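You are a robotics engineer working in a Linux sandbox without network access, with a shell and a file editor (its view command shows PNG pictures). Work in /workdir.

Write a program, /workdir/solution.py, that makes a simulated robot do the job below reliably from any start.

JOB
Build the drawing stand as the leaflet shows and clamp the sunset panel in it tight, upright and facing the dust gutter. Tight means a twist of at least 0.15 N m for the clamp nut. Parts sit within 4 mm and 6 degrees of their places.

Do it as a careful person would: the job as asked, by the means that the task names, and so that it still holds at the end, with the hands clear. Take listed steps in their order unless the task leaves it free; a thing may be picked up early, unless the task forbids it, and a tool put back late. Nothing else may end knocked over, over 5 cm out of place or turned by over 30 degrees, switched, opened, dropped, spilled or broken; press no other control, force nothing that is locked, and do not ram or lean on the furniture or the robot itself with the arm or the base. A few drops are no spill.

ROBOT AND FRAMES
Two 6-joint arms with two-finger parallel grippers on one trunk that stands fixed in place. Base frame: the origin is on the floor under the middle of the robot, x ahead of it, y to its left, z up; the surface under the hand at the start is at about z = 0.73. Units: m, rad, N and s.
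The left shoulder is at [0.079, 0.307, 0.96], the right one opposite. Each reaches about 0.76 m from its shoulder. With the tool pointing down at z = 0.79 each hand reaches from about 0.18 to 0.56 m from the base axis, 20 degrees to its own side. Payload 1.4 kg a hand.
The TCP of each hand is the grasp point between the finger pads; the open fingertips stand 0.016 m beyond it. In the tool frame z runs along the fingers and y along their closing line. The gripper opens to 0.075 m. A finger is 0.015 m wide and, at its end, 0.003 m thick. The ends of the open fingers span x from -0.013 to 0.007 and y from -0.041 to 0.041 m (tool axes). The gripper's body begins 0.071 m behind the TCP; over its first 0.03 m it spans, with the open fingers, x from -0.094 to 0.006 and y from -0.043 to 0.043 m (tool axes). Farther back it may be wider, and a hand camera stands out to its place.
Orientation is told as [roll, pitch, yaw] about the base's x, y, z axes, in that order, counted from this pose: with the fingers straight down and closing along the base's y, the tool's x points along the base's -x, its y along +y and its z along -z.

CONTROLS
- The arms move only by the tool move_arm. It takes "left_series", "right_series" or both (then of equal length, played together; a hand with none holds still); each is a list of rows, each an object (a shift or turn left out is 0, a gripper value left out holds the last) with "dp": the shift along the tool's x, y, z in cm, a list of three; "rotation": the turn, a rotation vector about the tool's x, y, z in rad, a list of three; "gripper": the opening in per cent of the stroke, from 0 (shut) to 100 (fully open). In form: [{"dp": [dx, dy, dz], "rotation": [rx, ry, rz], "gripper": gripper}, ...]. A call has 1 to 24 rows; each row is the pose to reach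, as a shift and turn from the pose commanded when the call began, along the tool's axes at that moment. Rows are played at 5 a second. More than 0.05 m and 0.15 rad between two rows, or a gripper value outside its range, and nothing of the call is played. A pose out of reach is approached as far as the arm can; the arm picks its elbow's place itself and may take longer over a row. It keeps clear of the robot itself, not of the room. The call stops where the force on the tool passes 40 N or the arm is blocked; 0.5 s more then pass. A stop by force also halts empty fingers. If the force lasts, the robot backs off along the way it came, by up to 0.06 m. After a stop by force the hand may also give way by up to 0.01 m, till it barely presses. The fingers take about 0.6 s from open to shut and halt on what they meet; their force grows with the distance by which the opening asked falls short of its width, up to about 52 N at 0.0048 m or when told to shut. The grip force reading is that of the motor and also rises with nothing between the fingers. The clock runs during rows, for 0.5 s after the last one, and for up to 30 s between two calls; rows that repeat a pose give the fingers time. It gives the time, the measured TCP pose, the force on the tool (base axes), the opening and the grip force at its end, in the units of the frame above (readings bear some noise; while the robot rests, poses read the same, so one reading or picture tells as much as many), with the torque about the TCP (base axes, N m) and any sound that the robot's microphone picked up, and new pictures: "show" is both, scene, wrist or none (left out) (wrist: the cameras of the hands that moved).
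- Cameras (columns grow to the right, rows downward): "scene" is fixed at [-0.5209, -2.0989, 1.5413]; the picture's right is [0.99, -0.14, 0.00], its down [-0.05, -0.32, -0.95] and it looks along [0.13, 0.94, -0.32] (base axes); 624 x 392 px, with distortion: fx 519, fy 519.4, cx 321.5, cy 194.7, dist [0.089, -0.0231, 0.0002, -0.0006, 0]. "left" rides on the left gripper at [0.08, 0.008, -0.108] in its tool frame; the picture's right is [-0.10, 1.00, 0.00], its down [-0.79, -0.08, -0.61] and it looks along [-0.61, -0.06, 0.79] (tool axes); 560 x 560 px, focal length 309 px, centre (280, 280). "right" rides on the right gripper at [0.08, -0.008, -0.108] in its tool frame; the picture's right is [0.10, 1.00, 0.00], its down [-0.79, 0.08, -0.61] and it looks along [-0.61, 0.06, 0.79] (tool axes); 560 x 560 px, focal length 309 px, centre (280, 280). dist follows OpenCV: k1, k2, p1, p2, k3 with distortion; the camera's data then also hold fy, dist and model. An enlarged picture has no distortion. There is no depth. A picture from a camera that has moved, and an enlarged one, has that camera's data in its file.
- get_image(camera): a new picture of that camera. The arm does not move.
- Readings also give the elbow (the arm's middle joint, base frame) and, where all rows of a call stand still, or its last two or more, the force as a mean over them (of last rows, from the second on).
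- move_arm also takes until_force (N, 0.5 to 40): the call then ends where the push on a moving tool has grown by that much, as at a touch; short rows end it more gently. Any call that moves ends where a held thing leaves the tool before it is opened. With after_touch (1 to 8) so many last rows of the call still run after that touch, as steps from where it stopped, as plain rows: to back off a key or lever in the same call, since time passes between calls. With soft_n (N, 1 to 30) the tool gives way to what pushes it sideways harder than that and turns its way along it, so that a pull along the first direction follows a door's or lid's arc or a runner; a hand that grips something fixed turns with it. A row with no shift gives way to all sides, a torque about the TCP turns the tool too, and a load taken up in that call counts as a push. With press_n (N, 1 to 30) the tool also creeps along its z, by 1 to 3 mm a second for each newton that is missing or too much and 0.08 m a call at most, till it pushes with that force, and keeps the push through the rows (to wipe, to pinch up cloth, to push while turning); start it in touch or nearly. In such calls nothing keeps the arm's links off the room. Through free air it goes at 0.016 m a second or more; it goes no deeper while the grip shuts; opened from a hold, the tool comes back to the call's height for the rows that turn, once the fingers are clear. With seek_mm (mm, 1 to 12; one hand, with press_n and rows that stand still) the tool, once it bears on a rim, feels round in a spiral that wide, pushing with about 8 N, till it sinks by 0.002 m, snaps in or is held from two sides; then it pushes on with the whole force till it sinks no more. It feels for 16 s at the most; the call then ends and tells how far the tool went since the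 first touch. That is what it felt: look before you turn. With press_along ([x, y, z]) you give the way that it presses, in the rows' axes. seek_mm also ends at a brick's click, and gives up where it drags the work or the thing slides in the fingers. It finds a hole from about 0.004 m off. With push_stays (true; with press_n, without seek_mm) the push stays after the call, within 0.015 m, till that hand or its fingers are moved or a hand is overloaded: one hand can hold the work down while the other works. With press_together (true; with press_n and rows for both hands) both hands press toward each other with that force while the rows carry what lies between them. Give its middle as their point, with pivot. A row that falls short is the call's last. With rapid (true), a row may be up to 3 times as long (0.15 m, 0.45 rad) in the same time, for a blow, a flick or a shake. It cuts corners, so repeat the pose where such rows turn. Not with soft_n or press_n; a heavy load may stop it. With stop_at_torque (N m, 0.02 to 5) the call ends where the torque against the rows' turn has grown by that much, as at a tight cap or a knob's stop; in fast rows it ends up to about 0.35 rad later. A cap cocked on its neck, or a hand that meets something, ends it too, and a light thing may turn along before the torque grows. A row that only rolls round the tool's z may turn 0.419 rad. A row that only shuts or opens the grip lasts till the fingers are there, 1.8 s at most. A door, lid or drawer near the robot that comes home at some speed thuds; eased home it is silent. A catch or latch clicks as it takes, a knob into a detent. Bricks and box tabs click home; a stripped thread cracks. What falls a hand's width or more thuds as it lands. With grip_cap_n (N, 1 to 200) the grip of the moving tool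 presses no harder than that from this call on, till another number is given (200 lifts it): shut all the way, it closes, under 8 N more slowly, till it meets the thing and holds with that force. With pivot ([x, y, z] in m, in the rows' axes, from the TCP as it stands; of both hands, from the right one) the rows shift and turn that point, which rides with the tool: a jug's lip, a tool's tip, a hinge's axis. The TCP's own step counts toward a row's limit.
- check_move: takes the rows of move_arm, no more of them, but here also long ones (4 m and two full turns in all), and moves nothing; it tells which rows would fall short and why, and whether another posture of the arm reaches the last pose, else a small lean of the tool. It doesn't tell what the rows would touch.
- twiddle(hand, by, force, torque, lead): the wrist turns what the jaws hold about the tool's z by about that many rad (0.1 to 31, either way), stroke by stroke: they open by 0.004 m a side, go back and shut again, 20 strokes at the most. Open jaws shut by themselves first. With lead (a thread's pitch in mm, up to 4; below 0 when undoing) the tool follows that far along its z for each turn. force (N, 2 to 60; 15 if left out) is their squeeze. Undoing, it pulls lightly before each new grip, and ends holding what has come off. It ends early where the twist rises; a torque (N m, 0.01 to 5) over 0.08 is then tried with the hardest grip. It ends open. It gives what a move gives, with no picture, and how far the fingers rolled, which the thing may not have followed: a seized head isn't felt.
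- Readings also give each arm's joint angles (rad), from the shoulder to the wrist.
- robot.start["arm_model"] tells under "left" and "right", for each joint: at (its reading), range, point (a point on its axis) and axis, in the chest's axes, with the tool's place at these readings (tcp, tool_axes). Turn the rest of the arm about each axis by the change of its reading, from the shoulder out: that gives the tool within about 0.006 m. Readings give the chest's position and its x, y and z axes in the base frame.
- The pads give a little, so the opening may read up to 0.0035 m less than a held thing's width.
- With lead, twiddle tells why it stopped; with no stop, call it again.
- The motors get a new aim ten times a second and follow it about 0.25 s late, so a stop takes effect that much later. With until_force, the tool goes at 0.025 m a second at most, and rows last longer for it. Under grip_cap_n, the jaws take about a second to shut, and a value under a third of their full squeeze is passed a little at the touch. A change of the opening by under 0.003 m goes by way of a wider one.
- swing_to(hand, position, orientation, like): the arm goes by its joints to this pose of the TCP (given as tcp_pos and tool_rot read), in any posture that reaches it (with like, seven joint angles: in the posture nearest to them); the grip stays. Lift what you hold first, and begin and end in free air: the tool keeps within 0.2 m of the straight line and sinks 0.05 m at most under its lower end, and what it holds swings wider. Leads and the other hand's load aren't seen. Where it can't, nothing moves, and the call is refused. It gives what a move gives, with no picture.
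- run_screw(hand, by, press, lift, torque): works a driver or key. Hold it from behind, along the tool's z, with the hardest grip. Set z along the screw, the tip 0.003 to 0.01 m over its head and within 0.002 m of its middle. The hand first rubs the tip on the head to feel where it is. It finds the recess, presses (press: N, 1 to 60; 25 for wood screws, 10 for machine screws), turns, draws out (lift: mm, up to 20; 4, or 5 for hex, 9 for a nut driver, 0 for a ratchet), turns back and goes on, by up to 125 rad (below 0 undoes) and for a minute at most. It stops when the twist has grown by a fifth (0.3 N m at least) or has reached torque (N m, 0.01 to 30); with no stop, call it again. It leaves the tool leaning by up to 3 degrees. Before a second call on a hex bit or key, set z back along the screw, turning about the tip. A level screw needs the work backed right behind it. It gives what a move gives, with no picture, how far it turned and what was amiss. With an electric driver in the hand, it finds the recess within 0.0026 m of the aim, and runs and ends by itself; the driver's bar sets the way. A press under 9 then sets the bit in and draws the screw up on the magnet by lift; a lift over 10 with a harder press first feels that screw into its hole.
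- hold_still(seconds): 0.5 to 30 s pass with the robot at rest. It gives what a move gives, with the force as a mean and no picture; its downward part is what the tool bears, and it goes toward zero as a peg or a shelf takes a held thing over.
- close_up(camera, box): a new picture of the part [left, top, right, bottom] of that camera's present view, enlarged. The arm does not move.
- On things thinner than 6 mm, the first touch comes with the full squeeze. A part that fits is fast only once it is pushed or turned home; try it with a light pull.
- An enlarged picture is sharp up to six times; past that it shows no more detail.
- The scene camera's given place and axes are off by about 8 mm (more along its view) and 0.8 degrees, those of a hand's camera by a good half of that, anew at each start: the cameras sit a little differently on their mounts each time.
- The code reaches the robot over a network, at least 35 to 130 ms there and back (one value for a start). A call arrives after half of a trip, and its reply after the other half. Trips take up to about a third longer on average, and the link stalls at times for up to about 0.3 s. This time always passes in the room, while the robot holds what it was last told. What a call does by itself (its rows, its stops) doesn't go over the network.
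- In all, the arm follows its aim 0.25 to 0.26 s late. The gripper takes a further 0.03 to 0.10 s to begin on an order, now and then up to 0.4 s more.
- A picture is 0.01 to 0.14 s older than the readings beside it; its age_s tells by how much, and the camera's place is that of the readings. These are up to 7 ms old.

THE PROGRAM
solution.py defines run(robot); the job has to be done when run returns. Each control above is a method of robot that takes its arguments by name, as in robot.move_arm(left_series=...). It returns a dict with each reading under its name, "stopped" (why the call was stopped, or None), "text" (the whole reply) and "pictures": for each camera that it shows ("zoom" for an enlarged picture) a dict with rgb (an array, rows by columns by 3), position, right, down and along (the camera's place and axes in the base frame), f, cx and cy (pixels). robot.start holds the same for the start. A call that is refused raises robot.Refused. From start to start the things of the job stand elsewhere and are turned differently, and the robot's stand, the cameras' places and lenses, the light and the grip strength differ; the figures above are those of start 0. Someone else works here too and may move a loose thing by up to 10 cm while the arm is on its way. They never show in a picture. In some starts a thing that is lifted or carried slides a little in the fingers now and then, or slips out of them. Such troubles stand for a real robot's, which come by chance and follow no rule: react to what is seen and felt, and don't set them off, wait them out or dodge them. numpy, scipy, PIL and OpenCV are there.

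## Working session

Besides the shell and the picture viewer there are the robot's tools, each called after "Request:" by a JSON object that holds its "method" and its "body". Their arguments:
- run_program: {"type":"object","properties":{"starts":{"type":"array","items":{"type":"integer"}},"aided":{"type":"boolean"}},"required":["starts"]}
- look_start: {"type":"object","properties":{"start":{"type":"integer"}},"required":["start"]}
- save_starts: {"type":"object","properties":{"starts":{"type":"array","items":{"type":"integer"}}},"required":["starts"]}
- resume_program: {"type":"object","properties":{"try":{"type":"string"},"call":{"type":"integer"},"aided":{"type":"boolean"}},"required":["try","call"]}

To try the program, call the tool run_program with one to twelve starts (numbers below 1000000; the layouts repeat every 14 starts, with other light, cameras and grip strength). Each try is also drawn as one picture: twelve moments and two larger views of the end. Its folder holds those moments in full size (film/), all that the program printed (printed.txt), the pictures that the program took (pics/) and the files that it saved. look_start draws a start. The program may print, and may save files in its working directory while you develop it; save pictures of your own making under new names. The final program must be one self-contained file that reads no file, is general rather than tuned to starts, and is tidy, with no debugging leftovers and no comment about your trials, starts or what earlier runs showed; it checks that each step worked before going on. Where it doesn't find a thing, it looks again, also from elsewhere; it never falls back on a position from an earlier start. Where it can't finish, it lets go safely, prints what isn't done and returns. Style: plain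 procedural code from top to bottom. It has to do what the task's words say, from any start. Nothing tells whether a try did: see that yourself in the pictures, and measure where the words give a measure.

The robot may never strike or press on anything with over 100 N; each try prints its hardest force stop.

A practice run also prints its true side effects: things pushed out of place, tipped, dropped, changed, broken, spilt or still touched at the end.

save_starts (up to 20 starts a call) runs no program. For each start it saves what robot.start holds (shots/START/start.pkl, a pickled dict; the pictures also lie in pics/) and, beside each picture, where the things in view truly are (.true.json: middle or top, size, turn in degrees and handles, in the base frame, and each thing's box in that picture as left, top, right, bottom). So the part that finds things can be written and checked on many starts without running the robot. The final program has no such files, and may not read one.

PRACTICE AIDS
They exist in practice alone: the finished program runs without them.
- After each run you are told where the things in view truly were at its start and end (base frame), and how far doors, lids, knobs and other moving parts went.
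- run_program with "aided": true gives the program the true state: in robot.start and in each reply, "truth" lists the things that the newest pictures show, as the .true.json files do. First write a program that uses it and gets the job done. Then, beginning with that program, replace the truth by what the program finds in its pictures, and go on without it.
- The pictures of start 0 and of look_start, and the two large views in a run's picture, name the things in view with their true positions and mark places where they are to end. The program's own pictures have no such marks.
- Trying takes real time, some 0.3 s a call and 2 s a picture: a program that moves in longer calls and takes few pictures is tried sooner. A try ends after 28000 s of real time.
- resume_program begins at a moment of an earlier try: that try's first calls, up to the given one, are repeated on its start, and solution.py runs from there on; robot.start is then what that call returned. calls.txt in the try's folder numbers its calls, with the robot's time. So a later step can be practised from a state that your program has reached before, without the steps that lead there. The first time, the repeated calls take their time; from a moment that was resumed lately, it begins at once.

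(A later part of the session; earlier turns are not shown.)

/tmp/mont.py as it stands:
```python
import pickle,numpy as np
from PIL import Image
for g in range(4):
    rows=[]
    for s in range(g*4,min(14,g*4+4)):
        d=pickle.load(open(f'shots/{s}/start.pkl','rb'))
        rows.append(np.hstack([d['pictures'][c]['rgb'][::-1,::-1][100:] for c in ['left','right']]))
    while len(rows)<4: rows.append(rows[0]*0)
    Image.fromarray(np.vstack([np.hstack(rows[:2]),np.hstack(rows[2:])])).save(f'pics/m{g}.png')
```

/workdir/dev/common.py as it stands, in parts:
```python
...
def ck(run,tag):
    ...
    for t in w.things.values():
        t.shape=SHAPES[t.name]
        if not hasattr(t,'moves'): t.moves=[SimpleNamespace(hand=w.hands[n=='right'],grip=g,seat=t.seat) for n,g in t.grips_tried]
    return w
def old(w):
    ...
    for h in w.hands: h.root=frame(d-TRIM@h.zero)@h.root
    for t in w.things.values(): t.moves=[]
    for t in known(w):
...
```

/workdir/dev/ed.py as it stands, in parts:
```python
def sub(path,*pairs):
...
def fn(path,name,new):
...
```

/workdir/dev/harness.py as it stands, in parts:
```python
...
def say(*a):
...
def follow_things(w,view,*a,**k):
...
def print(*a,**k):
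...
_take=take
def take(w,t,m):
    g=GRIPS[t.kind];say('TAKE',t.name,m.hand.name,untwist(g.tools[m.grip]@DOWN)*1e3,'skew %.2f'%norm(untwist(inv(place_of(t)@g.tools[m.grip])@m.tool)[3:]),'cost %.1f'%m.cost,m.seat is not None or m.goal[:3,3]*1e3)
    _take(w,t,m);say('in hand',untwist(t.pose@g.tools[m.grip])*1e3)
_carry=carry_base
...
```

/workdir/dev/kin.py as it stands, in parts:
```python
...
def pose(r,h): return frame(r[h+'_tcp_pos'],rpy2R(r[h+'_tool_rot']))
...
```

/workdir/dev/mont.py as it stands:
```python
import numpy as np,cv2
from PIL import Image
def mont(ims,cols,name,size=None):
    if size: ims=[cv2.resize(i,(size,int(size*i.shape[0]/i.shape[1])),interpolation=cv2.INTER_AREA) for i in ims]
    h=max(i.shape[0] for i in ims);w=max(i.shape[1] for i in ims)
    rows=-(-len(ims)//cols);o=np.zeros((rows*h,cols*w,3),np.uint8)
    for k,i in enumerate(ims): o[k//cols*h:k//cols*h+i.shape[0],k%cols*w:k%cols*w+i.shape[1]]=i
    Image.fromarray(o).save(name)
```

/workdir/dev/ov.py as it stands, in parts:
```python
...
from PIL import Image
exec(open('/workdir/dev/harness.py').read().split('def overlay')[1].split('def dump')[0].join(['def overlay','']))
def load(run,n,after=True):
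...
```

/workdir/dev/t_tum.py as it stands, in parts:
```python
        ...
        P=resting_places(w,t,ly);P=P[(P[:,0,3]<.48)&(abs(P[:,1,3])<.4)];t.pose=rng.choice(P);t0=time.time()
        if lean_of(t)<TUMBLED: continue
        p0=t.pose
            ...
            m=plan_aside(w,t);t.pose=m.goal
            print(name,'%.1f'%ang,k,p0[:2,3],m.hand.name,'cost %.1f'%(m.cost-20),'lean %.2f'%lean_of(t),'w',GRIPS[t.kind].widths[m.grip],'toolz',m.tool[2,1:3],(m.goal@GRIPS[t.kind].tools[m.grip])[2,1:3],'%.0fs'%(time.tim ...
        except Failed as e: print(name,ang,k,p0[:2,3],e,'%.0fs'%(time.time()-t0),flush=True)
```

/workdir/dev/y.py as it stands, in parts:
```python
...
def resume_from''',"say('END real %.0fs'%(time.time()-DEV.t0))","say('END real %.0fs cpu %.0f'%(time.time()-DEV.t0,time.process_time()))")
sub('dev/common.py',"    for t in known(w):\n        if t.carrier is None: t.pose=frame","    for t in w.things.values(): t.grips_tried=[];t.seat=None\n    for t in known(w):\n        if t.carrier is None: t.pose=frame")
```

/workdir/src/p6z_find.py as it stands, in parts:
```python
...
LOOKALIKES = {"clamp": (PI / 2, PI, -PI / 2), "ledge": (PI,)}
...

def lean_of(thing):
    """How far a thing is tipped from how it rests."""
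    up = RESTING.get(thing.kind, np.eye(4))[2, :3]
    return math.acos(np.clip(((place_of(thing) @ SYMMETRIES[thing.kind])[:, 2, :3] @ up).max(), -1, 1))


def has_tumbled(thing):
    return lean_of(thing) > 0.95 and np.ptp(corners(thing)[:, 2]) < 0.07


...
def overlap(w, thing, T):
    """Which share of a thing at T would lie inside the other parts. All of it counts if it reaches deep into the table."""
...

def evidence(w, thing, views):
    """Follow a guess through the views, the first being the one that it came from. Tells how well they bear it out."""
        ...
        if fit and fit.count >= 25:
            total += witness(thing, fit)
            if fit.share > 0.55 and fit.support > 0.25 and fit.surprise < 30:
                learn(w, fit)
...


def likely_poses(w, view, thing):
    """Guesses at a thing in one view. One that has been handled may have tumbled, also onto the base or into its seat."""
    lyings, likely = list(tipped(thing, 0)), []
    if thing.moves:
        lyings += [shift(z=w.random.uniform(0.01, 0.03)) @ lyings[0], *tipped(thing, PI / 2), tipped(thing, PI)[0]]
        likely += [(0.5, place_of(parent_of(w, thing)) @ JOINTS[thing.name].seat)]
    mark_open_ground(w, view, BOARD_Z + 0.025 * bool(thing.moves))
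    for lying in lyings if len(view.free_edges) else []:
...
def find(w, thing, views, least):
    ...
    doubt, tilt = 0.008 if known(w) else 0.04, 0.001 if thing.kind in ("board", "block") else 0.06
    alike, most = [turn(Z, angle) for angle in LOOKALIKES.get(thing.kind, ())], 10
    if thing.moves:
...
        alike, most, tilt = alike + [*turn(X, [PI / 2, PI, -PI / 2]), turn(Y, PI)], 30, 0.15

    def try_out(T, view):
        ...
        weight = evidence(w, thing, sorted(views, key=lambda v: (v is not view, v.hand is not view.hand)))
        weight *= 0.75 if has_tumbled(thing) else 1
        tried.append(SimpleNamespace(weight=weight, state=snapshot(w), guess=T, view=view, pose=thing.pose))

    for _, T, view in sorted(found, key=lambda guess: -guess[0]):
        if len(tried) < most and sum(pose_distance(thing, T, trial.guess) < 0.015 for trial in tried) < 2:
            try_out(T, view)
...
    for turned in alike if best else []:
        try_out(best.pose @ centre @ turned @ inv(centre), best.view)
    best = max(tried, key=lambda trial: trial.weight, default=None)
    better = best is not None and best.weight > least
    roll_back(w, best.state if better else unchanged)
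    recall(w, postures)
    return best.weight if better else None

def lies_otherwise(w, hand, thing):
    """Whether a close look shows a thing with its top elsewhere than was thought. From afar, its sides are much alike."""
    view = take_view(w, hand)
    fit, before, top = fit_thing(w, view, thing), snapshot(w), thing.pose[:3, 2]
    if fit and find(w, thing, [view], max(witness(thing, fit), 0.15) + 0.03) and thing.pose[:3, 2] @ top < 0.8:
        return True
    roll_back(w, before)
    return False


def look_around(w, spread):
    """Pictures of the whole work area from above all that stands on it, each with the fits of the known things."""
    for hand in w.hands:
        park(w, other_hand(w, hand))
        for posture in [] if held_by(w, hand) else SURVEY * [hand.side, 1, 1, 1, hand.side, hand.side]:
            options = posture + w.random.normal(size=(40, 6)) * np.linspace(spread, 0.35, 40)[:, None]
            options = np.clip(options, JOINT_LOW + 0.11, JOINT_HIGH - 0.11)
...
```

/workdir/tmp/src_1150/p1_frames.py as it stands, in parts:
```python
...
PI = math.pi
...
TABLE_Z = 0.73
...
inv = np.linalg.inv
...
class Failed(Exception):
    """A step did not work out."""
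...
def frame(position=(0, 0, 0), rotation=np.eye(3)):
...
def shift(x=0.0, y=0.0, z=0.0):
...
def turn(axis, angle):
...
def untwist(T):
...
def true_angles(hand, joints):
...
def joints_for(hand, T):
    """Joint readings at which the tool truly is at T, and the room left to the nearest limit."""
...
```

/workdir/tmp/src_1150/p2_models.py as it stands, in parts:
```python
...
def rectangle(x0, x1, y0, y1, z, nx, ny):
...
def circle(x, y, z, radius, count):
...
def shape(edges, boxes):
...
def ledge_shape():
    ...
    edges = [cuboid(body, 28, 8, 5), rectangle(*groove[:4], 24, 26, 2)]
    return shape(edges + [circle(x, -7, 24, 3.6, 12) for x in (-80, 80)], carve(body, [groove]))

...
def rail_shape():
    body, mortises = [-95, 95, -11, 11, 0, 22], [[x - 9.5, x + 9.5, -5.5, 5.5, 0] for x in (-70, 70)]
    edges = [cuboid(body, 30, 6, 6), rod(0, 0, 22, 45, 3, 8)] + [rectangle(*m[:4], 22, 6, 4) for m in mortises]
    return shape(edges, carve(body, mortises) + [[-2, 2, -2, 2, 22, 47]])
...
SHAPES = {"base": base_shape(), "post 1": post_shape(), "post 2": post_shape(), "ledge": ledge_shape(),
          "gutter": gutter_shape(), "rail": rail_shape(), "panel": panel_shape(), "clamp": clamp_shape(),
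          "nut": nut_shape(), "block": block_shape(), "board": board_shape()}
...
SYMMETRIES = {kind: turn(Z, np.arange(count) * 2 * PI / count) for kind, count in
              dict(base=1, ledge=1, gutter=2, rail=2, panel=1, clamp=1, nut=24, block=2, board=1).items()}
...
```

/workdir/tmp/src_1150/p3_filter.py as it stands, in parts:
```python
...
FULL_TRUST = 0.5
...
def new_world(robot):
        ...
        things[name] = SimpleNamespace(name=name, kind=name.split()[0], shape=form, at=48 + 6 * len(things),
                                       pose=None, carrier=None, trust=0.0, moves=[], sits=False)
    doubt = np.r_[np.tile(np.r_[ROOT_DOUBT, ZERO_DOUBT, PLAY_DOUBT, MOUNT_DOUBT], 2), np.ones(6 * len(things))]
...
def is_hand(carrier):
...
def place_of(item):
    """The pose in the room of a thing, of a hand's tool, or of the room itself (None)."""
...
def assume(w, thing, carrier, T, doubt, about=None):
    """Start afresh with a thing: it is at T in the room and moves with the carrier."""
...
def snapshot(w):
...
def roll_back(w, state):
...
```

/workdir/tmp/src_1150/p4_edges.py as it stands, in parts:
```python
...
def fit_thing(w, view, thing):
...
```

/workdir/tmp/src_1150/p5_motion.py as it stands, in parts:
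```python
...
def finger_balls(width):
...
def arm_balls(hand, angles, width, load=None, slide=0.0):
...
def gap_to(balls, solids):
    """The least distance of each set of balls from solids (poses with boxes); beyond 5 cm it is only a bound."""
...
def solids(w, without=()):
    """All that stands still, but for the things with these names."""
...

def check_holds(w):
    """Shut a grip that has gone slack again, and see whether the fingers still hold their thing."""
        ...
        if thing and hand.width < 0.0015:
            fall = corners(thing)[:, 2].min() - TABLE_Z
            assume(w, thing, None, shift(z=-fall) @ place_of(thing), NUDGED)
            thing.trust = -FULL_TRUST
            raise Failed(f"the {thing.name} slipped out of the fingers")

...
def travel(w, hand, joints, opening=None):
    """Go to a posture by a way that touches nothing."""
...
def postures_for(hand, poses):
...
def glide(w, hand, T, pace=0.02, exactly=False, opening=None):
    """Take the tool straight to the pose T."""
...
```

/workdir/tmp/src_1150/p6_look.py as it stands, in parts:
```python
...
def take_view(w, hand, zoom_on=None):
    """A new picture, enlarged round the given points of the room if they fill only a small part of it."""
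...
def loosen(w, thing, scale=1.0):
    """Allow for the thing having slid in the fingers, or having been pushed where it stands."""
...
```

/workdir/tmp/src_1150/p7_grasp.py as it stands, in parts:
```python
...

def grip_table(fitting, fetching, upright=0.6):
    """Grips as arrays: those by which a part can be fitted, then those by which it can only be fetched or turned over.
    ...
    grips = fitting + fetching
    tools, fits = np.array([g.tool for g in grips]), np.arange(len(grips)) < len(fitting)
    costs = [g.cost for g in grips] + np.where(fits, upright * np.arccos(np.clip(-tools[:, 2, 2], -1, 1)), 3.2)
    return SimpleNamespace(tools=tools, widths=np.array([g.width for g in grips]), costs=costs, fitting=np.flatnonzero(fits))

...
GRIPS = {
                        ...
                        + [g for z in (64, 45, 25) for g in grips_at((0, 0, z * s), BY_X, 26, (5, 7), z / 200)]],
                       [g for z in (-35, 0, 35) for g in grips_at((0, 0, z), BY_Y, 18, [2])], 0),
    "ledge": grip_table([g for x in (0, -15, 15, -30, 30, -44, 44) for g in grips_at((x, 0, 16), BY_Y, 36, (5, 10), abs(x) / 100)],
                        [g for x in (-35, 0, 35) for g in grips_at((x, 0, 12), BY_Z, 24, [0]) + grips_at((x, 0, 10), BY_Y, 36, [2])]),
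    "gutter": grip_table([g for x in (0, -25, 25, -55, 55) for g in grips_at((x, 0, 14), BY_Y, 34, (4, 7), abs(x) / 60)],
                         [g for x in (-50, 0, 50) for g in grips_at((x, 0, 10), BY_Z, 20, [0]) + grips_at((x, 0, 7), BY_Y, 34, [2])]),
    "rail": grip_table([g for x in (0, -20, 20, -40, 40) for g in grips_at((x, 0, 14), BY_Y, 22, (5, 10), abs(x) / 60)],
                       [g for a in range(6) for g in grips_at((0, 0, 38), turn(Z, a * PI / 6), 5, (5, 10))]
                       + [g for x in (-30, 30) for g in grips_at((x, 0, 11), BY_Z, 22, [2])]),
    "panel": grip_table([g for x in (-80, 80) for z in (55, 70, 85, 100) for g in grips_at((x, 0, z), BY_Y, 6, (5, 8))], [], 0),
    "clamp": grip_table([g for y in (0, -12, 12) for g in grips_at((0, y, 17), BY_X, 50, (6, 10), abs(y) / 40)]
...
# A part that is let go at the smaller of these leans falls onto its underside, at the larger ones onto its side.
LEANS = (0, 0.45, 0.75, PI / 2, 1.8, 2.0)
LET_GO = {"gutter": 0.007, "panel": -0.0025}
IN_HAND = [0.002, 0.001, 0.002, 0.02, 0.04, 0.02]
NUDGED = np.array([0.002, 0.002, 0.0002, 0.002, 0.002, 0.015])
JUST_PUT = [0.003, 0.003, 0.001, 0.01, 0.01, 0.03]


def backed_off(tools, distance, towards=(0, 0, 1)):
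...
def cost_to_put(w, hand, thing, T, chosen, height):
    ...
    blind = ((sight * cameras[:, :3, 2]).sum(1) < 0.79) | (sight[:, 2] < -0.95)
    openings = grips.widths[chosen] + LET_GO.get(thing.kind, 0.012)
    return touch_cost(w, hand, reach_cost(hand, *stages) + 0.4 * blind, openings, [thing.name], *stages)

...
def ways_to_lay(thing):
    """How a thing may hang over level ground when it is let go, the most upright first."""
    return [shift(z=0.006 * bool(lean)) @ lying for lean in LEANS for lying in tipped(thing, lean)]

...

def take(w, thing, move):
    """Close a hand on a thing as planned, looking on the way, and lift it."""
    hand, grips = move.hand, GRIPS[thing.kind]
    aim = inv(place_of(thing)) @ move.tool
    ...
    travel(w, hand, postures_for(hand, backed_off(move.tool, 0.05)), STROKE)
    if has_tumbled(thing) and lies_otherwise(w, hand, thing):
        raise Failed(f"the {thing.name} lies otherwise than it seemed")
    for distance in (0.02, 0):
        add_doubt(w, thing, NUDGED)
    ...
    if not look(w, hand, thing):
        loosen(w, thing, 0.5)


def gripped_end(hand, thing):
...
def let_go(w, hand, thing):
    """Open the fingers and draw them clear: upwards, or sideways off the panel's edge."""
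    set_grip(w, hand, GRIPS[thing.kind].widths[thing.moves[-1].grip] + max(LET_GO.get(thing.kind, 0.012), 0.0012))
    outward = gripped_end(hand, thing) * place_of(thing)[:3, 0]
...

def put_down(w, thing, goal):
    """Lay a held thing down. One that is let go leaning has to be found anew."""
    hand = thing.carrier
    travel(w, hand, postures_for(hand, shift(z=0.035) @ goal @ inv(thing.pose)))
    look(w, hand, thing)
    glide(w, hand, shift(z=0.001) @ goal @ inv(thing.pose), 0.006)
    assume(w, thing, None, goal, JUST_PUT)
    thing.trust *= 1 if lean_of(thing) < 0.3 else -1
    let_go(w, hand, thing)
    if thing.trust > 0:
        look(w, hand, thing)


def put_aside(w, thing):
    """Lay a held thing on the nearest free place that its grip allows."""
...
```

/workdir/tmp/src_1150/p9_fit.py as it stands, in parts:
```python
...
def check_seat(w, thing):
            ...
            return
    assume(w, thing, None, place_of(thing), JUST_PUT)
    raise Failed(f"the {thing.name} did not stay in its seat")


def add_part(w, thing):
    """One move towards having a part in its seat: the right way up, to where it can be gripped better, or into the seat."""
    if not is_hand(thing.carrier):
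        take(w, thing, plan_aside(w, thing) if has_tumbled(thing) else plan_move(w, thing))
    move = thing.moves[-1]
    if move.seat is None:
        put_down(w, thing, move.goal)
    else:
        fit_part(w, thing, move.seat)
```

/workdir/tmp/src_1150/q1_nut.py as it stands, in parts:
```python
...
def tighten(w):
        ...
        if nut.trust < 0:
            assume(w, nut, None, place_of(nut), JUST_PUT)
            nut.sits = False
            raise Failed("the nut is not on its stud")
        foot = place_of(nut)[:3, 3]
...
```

View /workdir/tmp/a.png

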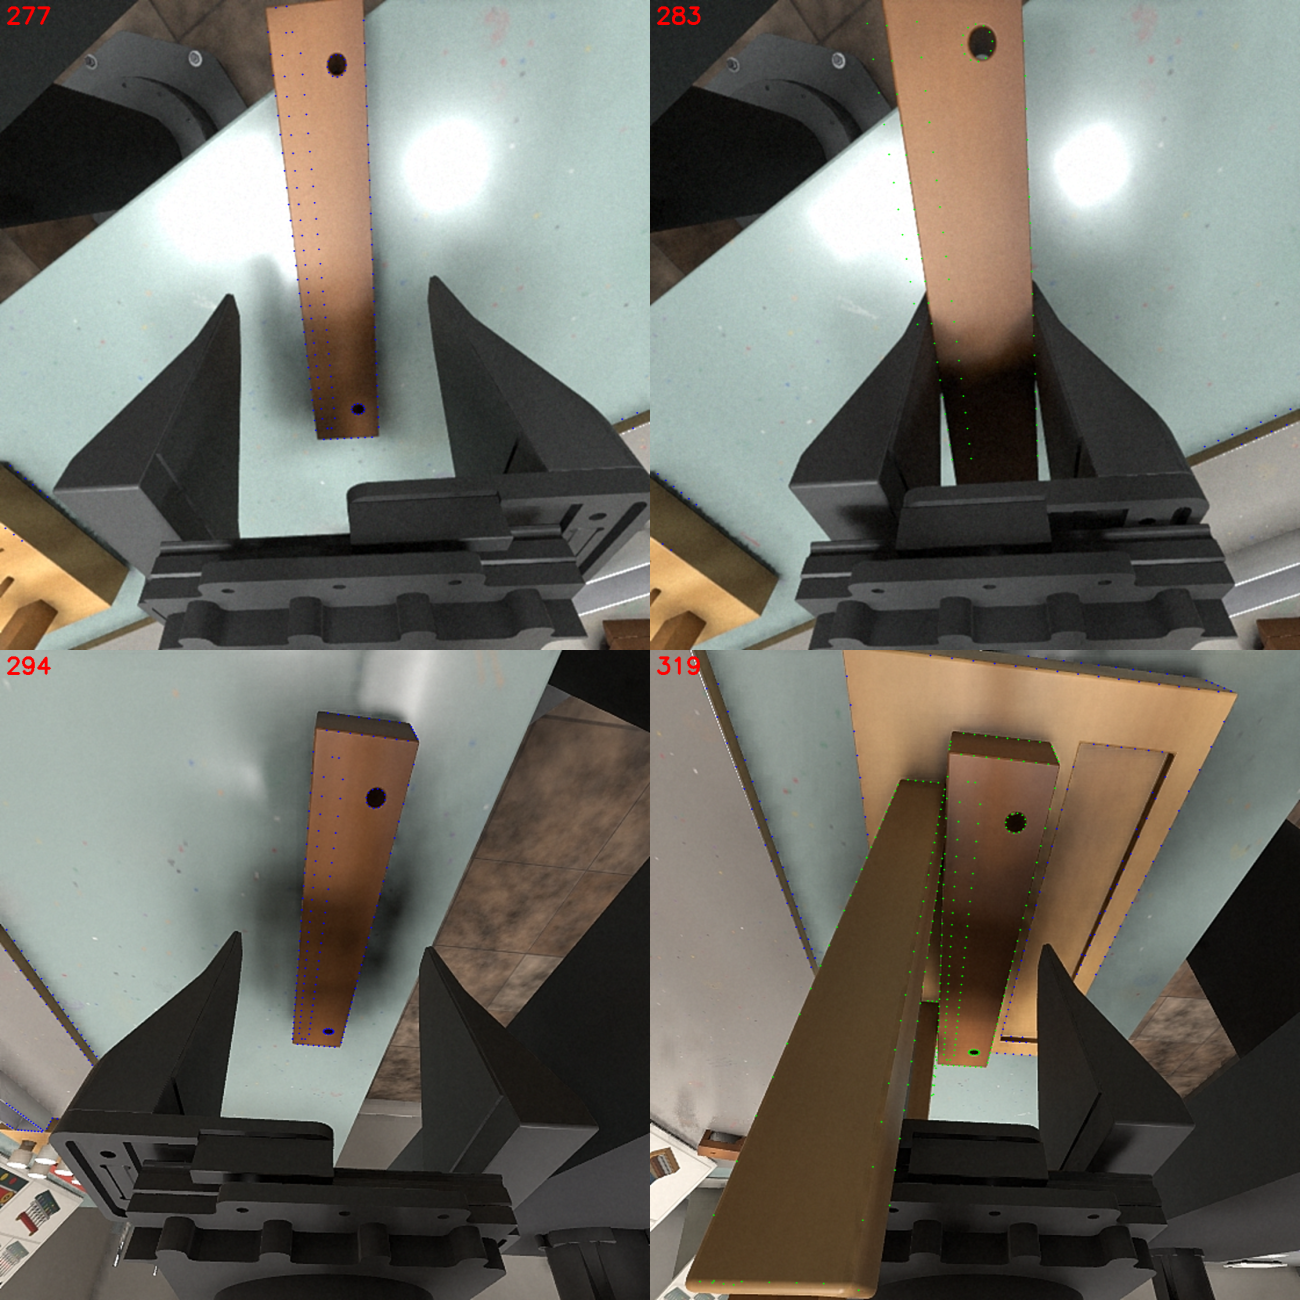

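```bash
cd /workdir; awk '($1>=757) || ($1>=546 && $1<=553)' runs/049_start50/dev.txt | sed -E 's/M\[[^]]*\]//' | cut -c1-170; cd dev; OMP_NUM_THREADS=1 python - <<'E'
from common import *
for n in (546,744):
    for k in range(n,n+3):
        try: w=ck('049_start50',k)
        except Exception: continue
        p=w.things['panel'];print(k,untwist(p.pose@GRIPS['panel'].tools[p.moves[-1].grip])*1e3)
E
OMP_NUM_THREADS=1 python ov.py 049_start50 $(awk '$2=="LOOK" && ($1>=758 || ($1>=547&&$1<=553)){print $1}' ../runs/049_start50/dev.txt | head -4) -c 2 -s 560
```

```text
546 LOOK r f309 ledge 79,70/1/92 post2 87,66/4/56 base 77,86/0/57 !block 16,17/1/65 board 100,93/0/52 gutter 68,31/0/38 nut 69,61/2/65 rail 88,87/0/27
546 FIND base least 0.63 None (array([ 322.2, -103.3,  731.5]), -91)
546 FIND block least 0.30 1.78 (array([648.3, -71.2, 739. ]), -81)
546 FIND base least 0.63 None (array([ 322.1, -103.3,  731.6]), -91)
546 CHECKPOINT 546 real 1679s
546 STEP ['panel']
546  route 0.015 [1065 1129 1053  988  877] 6.3s
547  mv l24 p[ 406.    34.6 1086.1] F[-0.6  0.5 -0.8]  w5.5 g60   
548  mv l14 p[306.6 -12.7 878.4] F[0.5 0.2 1.3]  w5.5 g59   
549 LOOK l f309 rail 84,73/0/86 post2 92,66/1/65 ledge 75,67/2/65 post1 86,84/5/74 panel 91,66/0/47 gutter 95,88/2/41
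550  mv l13 p[343.7 -22.3 876.2] F[ 0.  -0.2  0.4]  w5.5 g60   
551  mv r7 p[ 251.8 -133.1  971.9] F[1.4 0.6 1.1]  w74.8 g0   
552 LOOK l f309 post2 93,66/0/43 gutter 78,73/3/52 post1 66,66/0/45 panel 83,66/4/48 ledge 93,80/2/30
553 LOOK r f517 ledge 63,57/11/144 board 75,60/2/29 panel 81,85/3/187 gutter 100,66/4/49
553 PRINT Trouble: a pose is out of the left arm's reach
553    at attempt > next_move > next_move > add_part > fit_part > put_into_seat > enter > line_up > settle > glide > postures_for
757  mv r6 p[ 252.8 -373.5 1040.4] F[1.3 0.5 1. ]  w74.8 g0   
758 LOOK r f309 base 79,77/1/72 post2 84,33/1/63 ledge 76,68/0/82 block 91,77/0/81 gutter 81,57/0/38 board 100,93/0/50 nut 64,55/1/65
758 FIND base least 0.66 None (array([ 321.9, -103.2,  732.1]), -91)
758 FIND base least 0.66 None (array([ 321.9, -103.2,  732.1]), -91)
758  route 0.015 [1068  944  854] 0.2s
759  mv l24 p[637.7  27.  964.3] F[-5.6  2.  -0.8]  w5.5 g60   
760  mv l6 p[631.3   9.9 861.6] F[-4.6  2.   0. ]  w5.5 g60   
761 LOOK l f309 panel 94,66/2/73
762  mv l6 p[630.9  11.2 842.6] F[-8.4  5.  14.1]  w5.5 g60   
763  mv l1 p[630.6  10.8 843.1] F[-5.8  4.1 12.1]  w6.9 g0   
764  mv l6 p[625.9  43.6 845.2] F[ 4.4 -7.5  5.5]  w7.3 g2   
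764 PRINT Trouble: the left arm did not get there (it fell short)
764    at attempt > empty_hands > put_aside > put_down > let_go > withdraw > go_through
765  mv l20 p[ 287.   375.4 1080.2] F[-0.6  0.7 -0.6]  w6.9 g0   
766  mv l1 p[ 286.1  376.2 1080.6] F[1.3 0.5 1.8]  w74.8 g0   
767  mv r3 p[ 276.3 -381.  1067.5] F[ 0.4  0.3 -0.9]  w74.8 g0   
767 PRINT Not done: the panel is not in its place; the clamp is not in its place; the nut is not in its place; the nut is not tight.
767 END real 2385s cpu 371
546 [ 0.12  0.08 -3.4   2.85 72.81  0.09]
744 [ -0.08   0.12  -4.89  19.4  222.97   3.51]
```

View /workdir/tmp/a.png

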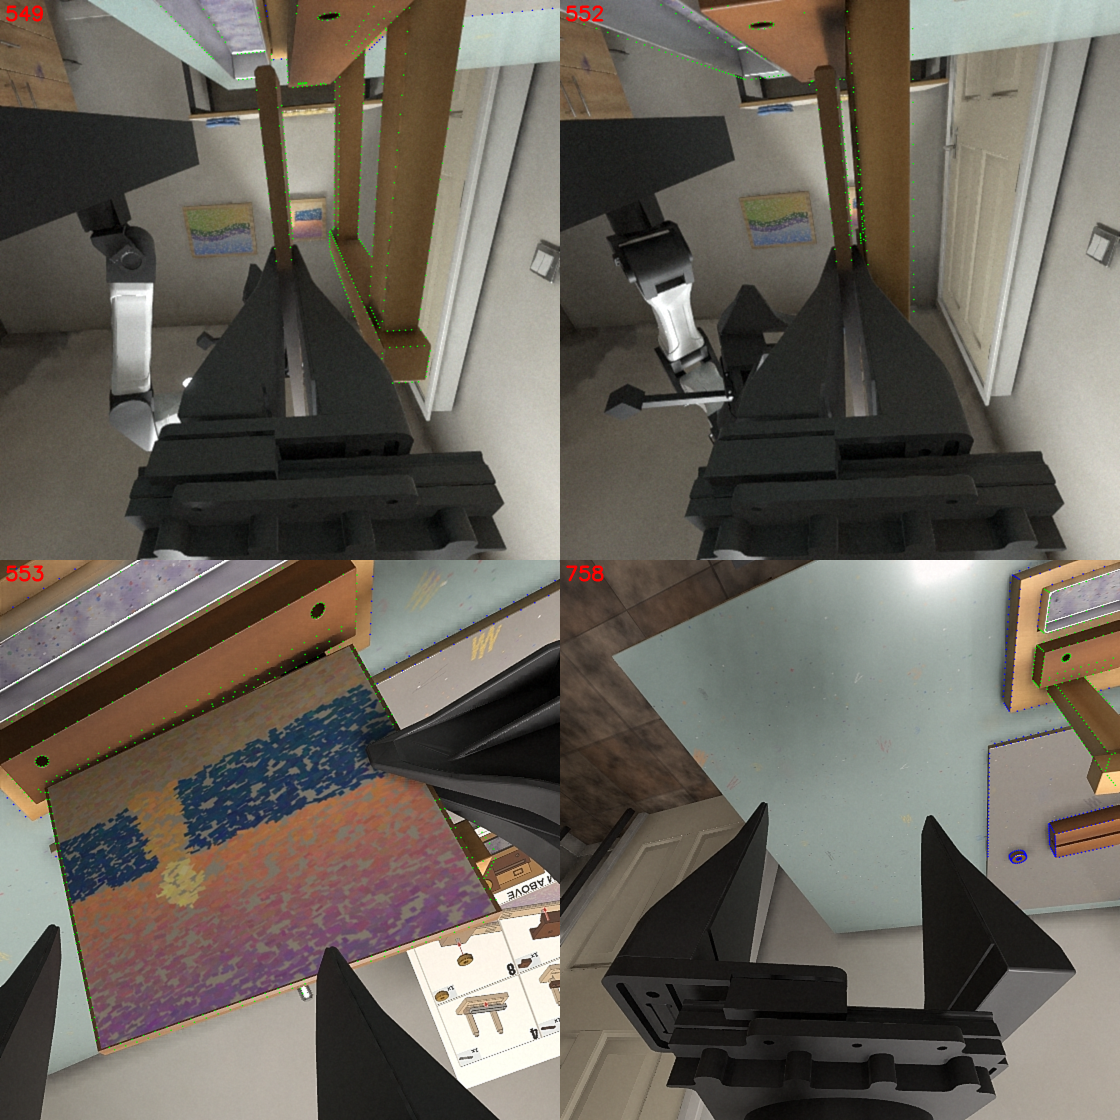

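```bash
cd /workdir/dev; export OMP_NUM_THREADS=1; python - <<'E'
from ed import *
sub('p3','moves=[], sits=False','moves=[], fell=False, sits=False')
sub('p2','[circle(x, -7, 24, 3.6, 12) for x in (-80, 80)]','[circle(x, -7, z, 3.6, 12) for x in (-80, 80) for z in (0, 24)]',
 '[rectangle(*m[:4], 22, 6, 4) for m in mortises]','[rectangle(*m[:4], z, 6, 4) for m in mortises for z in (0, 22)]')
sub('p5','''            fall = corners(thing)[:, 2].min() - TABLE_Z
            assume(w, thing, None, shift(z=-fall) @ place_of(thing), NUDGED)
            thing.trust = -FULL_TRUST
''','''            note_fall(w, thing)
''','def check_holds(w):','''def note_fall(w, thing):
    """A thing has fallen from where it was. It has to be found anew, and may lie on any side."""
    assume(w, thing, None, shift(z=TABLE_Z - corners(thing)[:, 2].min()) @ place_of(thing), NUDGED)
    thing.trust, thing.fell, thing.sits = -FULL_TRUST, True, False


def check_holds(w):''')
sub('q1','''            assume(w, nut, None, place_of(nut), JUST_PUT)
            nut.sits = False
''','''            note_fall(w, nut)
''')
sub('p9','''    assume(w, thing, None, place_of(thing), JUST_PUT)
    raise''','''    assume(w, thing, None, place_of(thing), JUST_PUT)
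    thing.fell |= not seen
    raise''')
s=open('/workdir/src/p6z_find.py').read().replace('bool(thing.moves)','thing.fell').replace('thing.moves','thing.fell').replace('One that has been handled may','One that has fallen may');open('/workdir/src/p6z_find.py','w').write(s)
sub('p6z','''            total += witness(thing, fit)
''','''            total += plausibility(thing, fit) * min(fit.count / 80, 1) if thing.fell else witness(thing, fit)
''','''        weight *= 0.75 if has_tumbled(thing) else 1
''','','''def evidence(''','''def plausibility(thing, fit):
    """A fit's merit above par. A tumbled pose has fewer faint edges to match, above all the gutter's, so it needs more."""
    return fit.merit - 0.42 - has_tumbled(thing) * (0.1 if thing.kind == "gutter" else 0.02)


def lookalikes(thing, T):
    """The poses, turned about the middle of its body, in which a thing looks much as it does at T."""
    turns = [turn(Z, angle) for angle in LOOKALIKES.get(thing.kind, ())]
    turns += [*turn(X, [PI / 2, PI, -PI / 2]), turn(Y, PI)] if thing.fell else []
    centre = shift(z=min(thing.shape.bounds[2].mean(), 0.011))
    return [T @ centre @ turned @ inv(centre) for turned in turns]


def evidence(''','''    alike, most = [turn(Z, angle) for angle in LOOKALIKES.get(thing.kind, ())], 10
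    if thing.fell:
        found = [guess for guess in found if overlap(w, thing, guess[1]) < 0.6]
        alike, most, tilt = alike + [*turn(X, [PI / 2, PI, -PI / 2]), turn(Y, PI)], 30, 0.15
''','''    if thing.fell:
        found, tilt = [guess for guess in found if overlap(w, thing, guess[1]) < 0.6], 0.15
''','len(tried) < most and','len(tried) < 10 + 20 * thing.fell and','''    best, centre = max(tried, key=lambda trial: trial.weight, default=None), shift(z=min(thing.shape.bounds[2].mean(), 0.011))
    for turned in alike if best else []:
        try_out(best.pose @ centre @ turned @ inv(centre), best.view)
''','''    best = max(tried, key=lambda trial: trial.weight, default=None)
    for T in lookalikes(thing, best.pose) if best else []:
        try_out(T, best.view)
''')
fn('p6z','lies_otherwise','''
def lies_otherwise(w, hand, thing):
    """Whether a close look shows a thing turned otherwise than was thought. From afar, its sides are much alike."""
    view, merits = take_view(w, hand), []
    before, poses = snapshot(w), [thing.pose, *lookalikes(thing, thing.pose)]
    for T in poses:
        assume(w, thing, None, T, ROUGHLY)
        fit = fit_thing(w, view, thing)
        merits.append(plausibility(thing, fit) if fit and overlap(w, thing, T) < 0.5 else -1)
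    roll_back(w, before)
    if max(merits) < max(merits[0] + 0.05, 0.1):
        return False
    assume(w, thing, None, poses[np.argmax(merits)], ROUGHLY)
    follow_things(w, view, [thing.name])
    return True
''')
sub('p7','''JUST_PUT = [0.003, 0.003, 0.001, 0.01, 0.01, 0.03]
''','''JUST_PUT = [0.003, 0.003, 0.001, 0.01, 0.01, 0.03]
ROUGHLY = [0.004, 0.004, 0.003, 0.05, 0.05, 0.04]
''','''def grip_table(fitting, fetching, upright=0.6):''','''def grip_table(fitting, fetching, upright=0.6, let_go_by=0.012):''',
'''    return SimpleNamespace(tools=tools, widths=np.array([g.width for g in grips]), costs=costs, fitting=np.flatnonzero(fits))''',
'''    return SimpleNamespace(tools=tools, widths=widths, costs=costs, fitting=np.flatnonzero(fits),
                           openings=widths + np.where(fits, let_go_by, 0.0035))''',
'''    tools, fits = np.array([g.tool for g in grips]), np.arange(len(grips)) < len(fitting)
''','''    tools, widths, fits = np.array([g.tool for g in grips]), np.array([g.width for g in grips]), np.arange(len(grips)) < len(fitting)
''','''LET_GO = {"gutter": 0.007, "panel": -0.0025}
''','','''    openings = grips.widths[chosen] + LET_GO.get(thing.kind, 0.012)
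    return touch_cost(w, hand, reach_cost(hand, *stages) + 0.4 * blind, openings,''','''    return touch_cost(w, hand, reach_cost(hand, *stages) + 0.4 * blind, grips.openings[chosen],''',
'GRIPS[thing.kind].widths[thing.moves[-1].grip] + max(LET_GO.get(thing.kind, 0.012), 0.0012))','max(GRIPS[thing.kind].openings[thing.moves[-1].grip], 0.0072))',
'(5, 8))], [], 0),','(5, 8))], [], 0, -0.0025),',
'[g for z in (-35, 0, 35) for g in grips_at((0, 0, z), BY_Y, 18, [2])]','[g for x in (-5, 5) for z in (-30, 30) for g in grips_at((x, 0, z), BY_Y, 18, [0])]',
'''[g for x in (-35, 0, 35) for g in grips_at((x, 0, 12), BY_Z, 24, [0]) + grips_at((x, 0, 10), BY_Y, 36, [2])]),''',
'''[g for x in (-25, 0, 25) for y in (-9, 9) for g in grips_at((x, y, 12), BY_Z, 24, [0], abs(x) / 100)]
                        + [g for x in (-25, 0, 25) for g in grips_at((x, 0, 8), BY_Y, 36, [0], abs(x) / 100)]),''',
'''[g for x in (-50, 0, 50) for g in grips_at((x, 0, 10), BY_Z, 20, [0]) + grips_at((x, 0, 7), BY_Y, 34, [2])]),''',
'''[g for x in (-45, 0, 45) for y in (-9, 9) for g in grips_at((x, y, 10), BY_Z, 20, [0], abs(x) / 100)]
                         + [g for x in (-45, 0, 45) for g in grips_at((x, 0, 7), BY_Y, 34, [0], abs(x) / 100)], let_go_by=0.007),''',
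'[g for x in (-30, 30) for g in grips_at((x, 0, 11), BY_Z, 22, [2])]','[g for x in (-25, 25) for y in (-3, 3) for g in grips_at((x, y, 11), BY_Z, 22, [0])]',
'LEANS = (0, 0.45, 0.75, PI / 2, 1.8, 2.0)','LEANS = (0, 0.35, 0.45, 0.7, PI / 2, 1.8, 1.92, 2.0)',
'[shift(z=0.006 * bool(lean)) @ lying for lean','[lying for lean',
'''    if has_tumbled(thing) and lies_otherwise(w, hand, thing):
        raise Failed(f"the {thing.name} lies otherwise than it seemed")
''','''    if thing.fell and lies_otherwise(w, hand, thing):
        return False
''','''    """Close a hand on a thing as planned, looking on the way, and lift it."""''','''    """Close a hand on a thing as planned, looking on the way, and lift it. Gives False if a new plan is needed."""''',
'''        loosen(w, thing, 0.5)
''','''        loosen(w, thing, 0.5)
    return True
''')
fn('p7','put_down','''
def put_down(w, thing, goal):
    """Lay a held thing down. One that leans is set firmly on its edge, and falls over that when it is let go."""
    hand, leans = thing.carrier, lean_of(thing, goal) > 0.3
    travel(w, hand, postures_for(hand, shift(z=0.035) @ goal @ inv(thing.pose)))
    look(w, hand, thing)
    glide(w, hand, shift(z=-0.001 if leans else 0.001) @ goal @ inv(thing.pose), 0.006)
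    assume(w, thing, None, goal, JUST_PUT)
    if leans:
        note_fall(w, thing)
    let_go(w, hand, thing)
    if not leans:
        look(w, hand, thing)
''')
sub('p6z','''def lean_of(thing):
    """How far a thing is tipped from how it rests."""''','''def lean_of(thing, T):
    """How far a thing at T is tipped from how it rests."""''','((place_of(thing) @ SYMMETRIES[thing.kind])[:, 2, :3]','((T @ SYMMETRIES[thing.kind])[:, 2, :3]','lean_of(thing) > 0.95','lean_of(thing, place_of(thing)) > 0.95')
sub('p8','''            take(w, thing, move)
            put_down(w, thing, move.goal)
''','''            if take(w, thing, move):
                put_down(w, thing, move.goal)
''')
fn('p9','add_part','''
def add_part(w, thing):
    """One move towards having a part in its seat: the right way up, to where it can be gripped better, or into the seat."""
    plan = plan_aside if has_tumbled(thing) else plan_move
    if is_hand(thing.carrier) or take(w, thing, plan(w, thing)):
        move = thing.moves[-1]
        if move.seat is None:
            put_down(w, thing, move.goal)
        else:
            fit_part(w, thing, move.seat)
''')
sub('dev/harness.py',"    _take(w,t,m);say('in hand',untwist(t.pose@g.tools[m.grip])*1e3)","    r=_take(w,t,m);say('in hand',r and untwist(t.pose@g.tools[m.grip])*1e3);return r",
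"        t.shape=SHAPES[t.name]\n","        t.shape=SHAPES[t.name];vars(t).setdefault('fell',False)\n")
sub('dev/common.py',"        t.shape=SHAPES[t.name]\n","        t.shape=SHAPES[t.name];vars(t).setdefault('fell',False)\n","t.moves=[]","t.moves=[];t.fell=False")
sub('dev/ov.py',"        t.shape=SHAPES[t.name]\n","        t.shape=SHAPES[t.name];vars(t).setdefault('fell',t.trust<-.4)\n")
s=open('t_tum.py').read().replace('lean_of(t)<TUMBLED','not has_tumbled(t)').replace('lean_of(t)','lean_of(t,t.pose)').replace("'w',GRIPS[t.kind].widths[m.grip]","(GRIPS[t.kind].tools[m.grip]@shift(z=.016))[:3,3]*1e3");open('t_tum.py','w').write(s)
E
cat > t_tmp.py <<'E'
from ov import *
import common
def pl(t,f):
    r=plausibility(t,f);print('%.2f'%r,end=' ');return r
common.plausibility=pl
for run,n,name in [('049_start50',277,'ledge'),('049_start50',294,'ledge'),('049_start50',192,'ledge'),('049_start50',235,'ledge'),('047_start42',141,'ledge'),('048_start1',29,'ledge'),('047_start48',168,'gutter'),('047_start48',587,'nut'),('047_start40',204,'rail'),('048_start7',266,'rail'),('048_start7',224,'rail'),('048_start7',65,'clamp'),('048_start7',101,'clamp'),('048_start3',106,'clamp'),('048_start3',148,'clamp'),('048_start4',103,'nut')]:
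    w,v=load(run,n,False);common.take_view=lambda *a:v;t=w.things[name];t.fell=True
    print('|',run,n,name,has_tumbled(t),lies_otherwise(w,v.hand,t),t.pose[:3,2])
E
python t_tmp.py > ../tmp/o1 2>&1 &
python t_tum.py 3 "post 1" ledge gutter rail clamp nut; python t_sur.py 049_start50 247 274; wait; cat ../tmp/o1
```

```text
post 1 1.6 0 [0.4  0.18] left cost 4.9 lean 0.35 [ -5.   0. -30.] toolz [ 0. -1.] [ 0.94 -0.34] 3s
post 1 1.6 1 [ 0.43 -0.4 ] right cost 4.7 lean 0.45 [ 5.  0. 30.] toolz [ 0. -1.] [ 0.9  -0.43] 2s
ledge 1.6 0 [ 0.36 -0.36] right cost 5.2 lean 0.35 [ 0.  9. 12.] toolz [-0. -1.] [-0.94 -0.34] 2s
ledge 1.6 1 [ 0.32 -0.36] right cost 5.2 lean 0.35 [ 0. -9. 12.] toolz [ 0. -1.] [-0.94 -0.34] 3s
ledge 3.1 0 [0.32 0.22] right cost 5.2 lean 2.00 [25.  0.  8.] toolz [ 0.   -0.91] [-0.91 -0.38] 5s
gutter 1.6 0 [0.39 0.31] left cost 5.8 lean 0.35 [ 0.  9. 10.] toolz [ 0. -1.] [ 0.94 -0.34] 2s
gutter 1.6 1 [0.32 0.22] left cost 5.7 lean 0.35 [ 0. -9. 10.] toolz [ 0. -1.] [-0.94 -0.34] 4s
gutter 3.141592653589793 0 [ 0.29 -0.36] no hand can take the gutter where it lies 4s
rail 1.6 0 [ 0.32 -0.36] right cost 6.3 lean 0.00 [-0.   -3.83 34.79] toolz [ 0.11 -0.76] [ 0.   -0.64] 4s
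rail 1.6 1 [0.29 0.13] left cost 8.6 lean 0.00 [-1.92  3.32 34.79] toolz [-0.67 -0.49] [ 0.   -0.64] 5s
rail 3.1 0 [0.29 0.18] left cost 7.5 lean 0.45 [-25.   3.  11.] toolz [-0.96 -0.3 ] [ 0.9  -0.39] 4s
clamp 1.6 0 [0.29 0.22] left cost 2.4 lean 0.00 [-0.   -7.66 10.57] toolz [-0.   -0.77] [ 0.   -0.64] 1s
clamp 1.6 1 [0.39 0.13] left cost 2.6 lean 0.00 [0.   5.74 8.81] toolz [ 0.   -0.57] [ 0.   -0.82] 1s
clamp 1.6 2 [ 0.39 -0.27] right cost 2.1 lean 0.00 [7.07 0.   7.93] toolz [ 0.   -0.71] [ 0.   -0.71] 1s
clamp 1.6 3 [ 0.29 -0.32] right cost 5.0 lean 0.70 [ 2.  0. 15.] toolz [ 0.15 -0.99] [ 0.   -0.64] 3s
clamp 3.1 0 [0.25 0.27] left cost 4.7 lean 1.57 [ 1.93  0.   12.3 ] toolz [ 0.   -0.77] [ 0.   -0.64] 5s
nut 1.6 0 [0.25 0.27] left cost 3.1 lean 1.57 [-0.   -5.44 11.54] toolz [ 0.   -0.91] [ 0.   -0.91] 6s
nut 1.6 1 [ 0.29 -0.36] right cost 3.7 lean 0.00 [0.   3.06 6.43] toolz [-0.   -0.77] [ 0.   -0.64] 3s
nut 1.6 2 [ 0.46 -0.36] right cost 2.5 lean 0.35 [5.64 0.   6.95] toolz [ 0.   -0.94] [ 0.   -0.64] 2s
nut 1.6 3 [0.25 0.13] left cost 2.5 lean 0.00 [-3.06  0.    6.43] toolz [-0.   -0.77] [ 0.   -0.64] 2s
nut 3.1 0 [0.39 0.09] left cost 7.2 lean 1.57 [-0.   -1.53  7.29] toolz [ 0.   -0.64] [ 0.   -0.77] 8s
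FIND ledge least 0.30 1.83 (array([263.93, 289.52, 754.  ]), array([ 0.89, -0.46, -0.01]), array([-0.02, -0.01, -1.  ])) 12s
0.13 0.02 -0.14 0.16 -0.01 0.38 | 049_start50 277 ledge False True [-0.01  0.02 -1.  ]
0.19 0.06 0.16 0.25 0.22 0.42 | 049_start50 294 ledge False True [ 0.01  0.   -1.  ]
0.27 0.47 0.07 0.18 0.23 0.08 | 049_start50 192 ledge True True [-0.01  0.   -1.  ]
0.39 0.24 0.03 0.04 0.05 0.15 | 049_start50 235 ledge True False [ 0.01  0.01 -1.  ]
0.38 0.04 0.37 0.17 0.38 0.34 | 047_start42 141 ledge False False [-0.07 -0.    1.  ]
0.36 -0.00 0.32 0.18 0.34 0.37 | 048_start1 29 ledge False False [0.01 0.01 1.  ]
0.35 0.16 0.36 0.03 0.33 | 047_start48 168 gutter False False [-0.15  0.1   0.98]
0.27 -0.19 0.06 -0.16 0.07 | 047_start48 587 nut False False [-0.05  0.05  1.  ]
0.42 0.13 0.18 | 047_start40 204 rail False False [-0.01 -0.01  1.  ]
0.27 0.30 0.15 0.34 | 048_start7 266 rail True True [0.01 0.99 0.12]
0.40 0.30 0.11 0.31 | 048_start7 224 rail True False [ 1.    0.02 -0.06]
0.43 0.10 0.38 0.07 -0.22 0.05 -0.27 0.21 | 048_start7 65 clamp True False [-0. -0. -1.]
0.33 -0.13 0.30 -0.07 -0.01 0.01 -0.11 0.02 | 048_start7 101 clamp True False [ 0.11  0.02 -0.99]
0.27 0.02 0.27 0.05 -0.21 0.06 -0.22 0.18 | 048_start3 106 clamp True False [ 0.16  0.01 -0.99]
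0.43 0.20 0.42 0.26 -0.20 0.27 -0.21 0.26 | 048_start3 148 clamp True False [ 0.5  -0.86 -0.01]
0.14 -0.15 0.18 -0.18 0.18 | 048_start4 103 nut True False [-0.18 -0.97 -0.17]
```

```bash
cd /workdir/dev; export OMP_NUM_THREADS=1; python - <<'E'
from ed import *
sub('p7','1.92, 2.0)','1.92, 2.0, 2.08)')
E
python t_tum.py 3 gutter | tail -1
cat > t_tmp.py <<'E'
from common import *
for run,n in [('049_start50',399),('049_start47',262),('049_start45',264)]:
    w=ck(run,n);p=w.things['panel'];m=plan_move(w,p);G=GRIPS['panel'].tools[m.grip];e=np.sign(G[0,3])
    for a in np.arange(-.5,.51,.1):
        T=m.goal@frame(G[:3,3])@turn(Y,e*a)@frame(rotation=G[:3,:3])
        q,room=joints_for(m.hand,T);b=arm_balls(m.hand,true_angles(m.hand,q),.006)[:-len(finger_balls(0))]
        print(run,m.hand.name,'%.1f'%a,'toolz %.2f'%T[2,2],q,'room %.2f'%room,'gap %.0f'%(gap_to(b,solids(w,['panel']))*1e3))
E
python t_tmp.py; grep -n "JOINT_LOW\b.*=\|JOINT_HIGH.*=" ../src/p1*
```

```text
gutter 3.1 0 [ 0.43 -0.36] right cost 4.7 lean 2.08 [0. 0. 7.] toolz [-0. -1.] [-0.87 -0.49] 6s
049_start50 left -0.5 toolz -0.69 [-0.67  0.38  0.51  0.07 -0.63  0.75] room 0.91 gap -5
049_start50 left -0.4 toolz -0.61 [-0.64  0.38  0.59 -0.07 -0.71  0.72] room 0.83 gap 3
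049_start50 left -0.3 toolz -0.53 [-0.61  0.38  0.66 -0.23 -0.79  0.68] room 0.75 gap 7
049_start50 left -0.2 toolz -0.45 [-0.58  0.4   0.73 -0.42 -0.87  0.63] room 0.67 gap 15
049_start50 left -0.1 toolz -0.35 [-0.55  0.45  0.79 -0.63 -0.95  0.55] room 0.59 gap 23
049_start50 left -0.0 toolz -0.26 [-0.53  0.51  0.84 -0.89 -1.02  0.45] room 0.52 gap 32
049_start50 left 0.1 toolz -0.16 [-0.51  0.61  0.88 -1.19 -1.07  0.31] room 0.35 gap 27
049_start50 left 0.2 toolz -0.06 [-0.49  0.74  0.88 -1.53 -1.11  0.13] room 0.01 gap 14
049_start50 left 0.3 toolz 0.04 [-0.48  0.89  0.85 -1.87 -1.12 -0.07] room -0.33 gap 2
049_start50 left 0.4 toolz 0.14 [-0.47  1.04  0.78 -2.17 -1.11 -0.27] room -0.63 gap -9
049_start50 left 0.5 toolz 0.24 [-0.46  1.17  0.69 -2.42 -1.07 -0.44] room -0.87 gap -19
049_start47 right -0.5 toolz -0.90 [-0.01  0.25  0.81  0.48  0.5   1.59] room 0.45 gap 10
049_start47 right -0.4 toolz -0.85 [-0.05  0.3   0.82  0.45  0.6   1.53] room 0.50 gap 15
049_start47 right -0.3 toolz -0.79 [-0.1   0.35  0.82  0.43  0.7   1.48] room 0.55 gap 18
049_start47 right -0.2 toolz -0.72 [-0.13  0.41  0.82  0.41  0.8   1.42] room 0.61 gap 24
049_start47 right -0.1 toolz -0.65 [-0.17  0.48  0.8   0.41  0.89  1.36] room 0.65 gap 28
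049_start47 right -0.0 toolz -0.57 [-0.19  0.56  0.78  0.42  0.99  1.3 ] room 0.56 gap 34
049_start47 right 0.1 toolz -0.49 [-0.21  0.64  0.75  0.45  1.08  1.22] room 0.47 gap 42
049_start47 right 0.2 toolz -0.40 [-0.23  0.73  0.71  0.5   1.17  1.13] room 0.38 gap 40
049_start47 right 0.3 toolz -0.31 [-0.23  0.82  0.65  0.58  1.25  1.01] room 0.29 gap 30
049_start47 right 0.4 toolz -0.21 [-0.23  0.93  0.58  0.74  1.34  0.84] room 0.21 gap 10
049_start47 right 0.5 toolz -0.11 [-0.23  1.07  0.46  1.01  1.41  0.55] room 0.13 gap -16
049_start45 left -0.5 toolz -0.69 [-0.68  0.37  0.54  0.03 -0.57  0.68] room 0.94 gap -5
049_start45 left -0.4 toolz -0.62 [-0.65  0.36  0.62 -0.12 -0.65  0.65] room 0.86 gap 3
049_start45 left -0.3 toolz -0.53 [-0.62  0.37  0.7  -0.29 -0.73  0.61] room 0.78 gap 7
049_start45 left -0.2 toolz -0.45 [-0.6   0.39  0.77 -0.49 -0.8   0.56] room 0.71 gap 15
049_start45 left -0.1 toolz -0.36 [-0.57  0.44  0.83 -0.71 -0.87  0.48] room 0.65 gap 23
049_start45 left -0.0 toolz -0.26 [-0.55  0.51  0.88 -0.97 -0.93  0.38] room 0.57 gap 32
049_start45 left 0.1 toolz -0.16 [-0.52  0.62  0.91 -1.26 -0.98  0.25] room 0.28 gap 27
049_start45 left 0.2 toolz -0.06 [-0.51  0.75  0.91 -1.58 -1.02  0.1 ] room -0.03 gap 14
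049_start45 left 0.3 toolz 0.04 [-0.5   0.9   0.88 -1.89 -1.03 -0.07] room -0.35 gap 2
049_start45 left 0.4 toolz 0.14 [-0.49  1.04  0.82 -2.17 -1.02 -0.24] room -0.62 gap -9
049_start45 left 0.5 toolz 0.23 [-0.48  1.17  0.73 -2.39 -0.99 -0.39] room -0.85 gap -19
94:JOINT_LOW = np.array([-2.0, -1.536, -1.536, -1.536, -1.536, -2.059])
95:JOINT_HIGH = np.array([2.0, 2.059, 1.483, 1.536, 1.536, 2.059])
```

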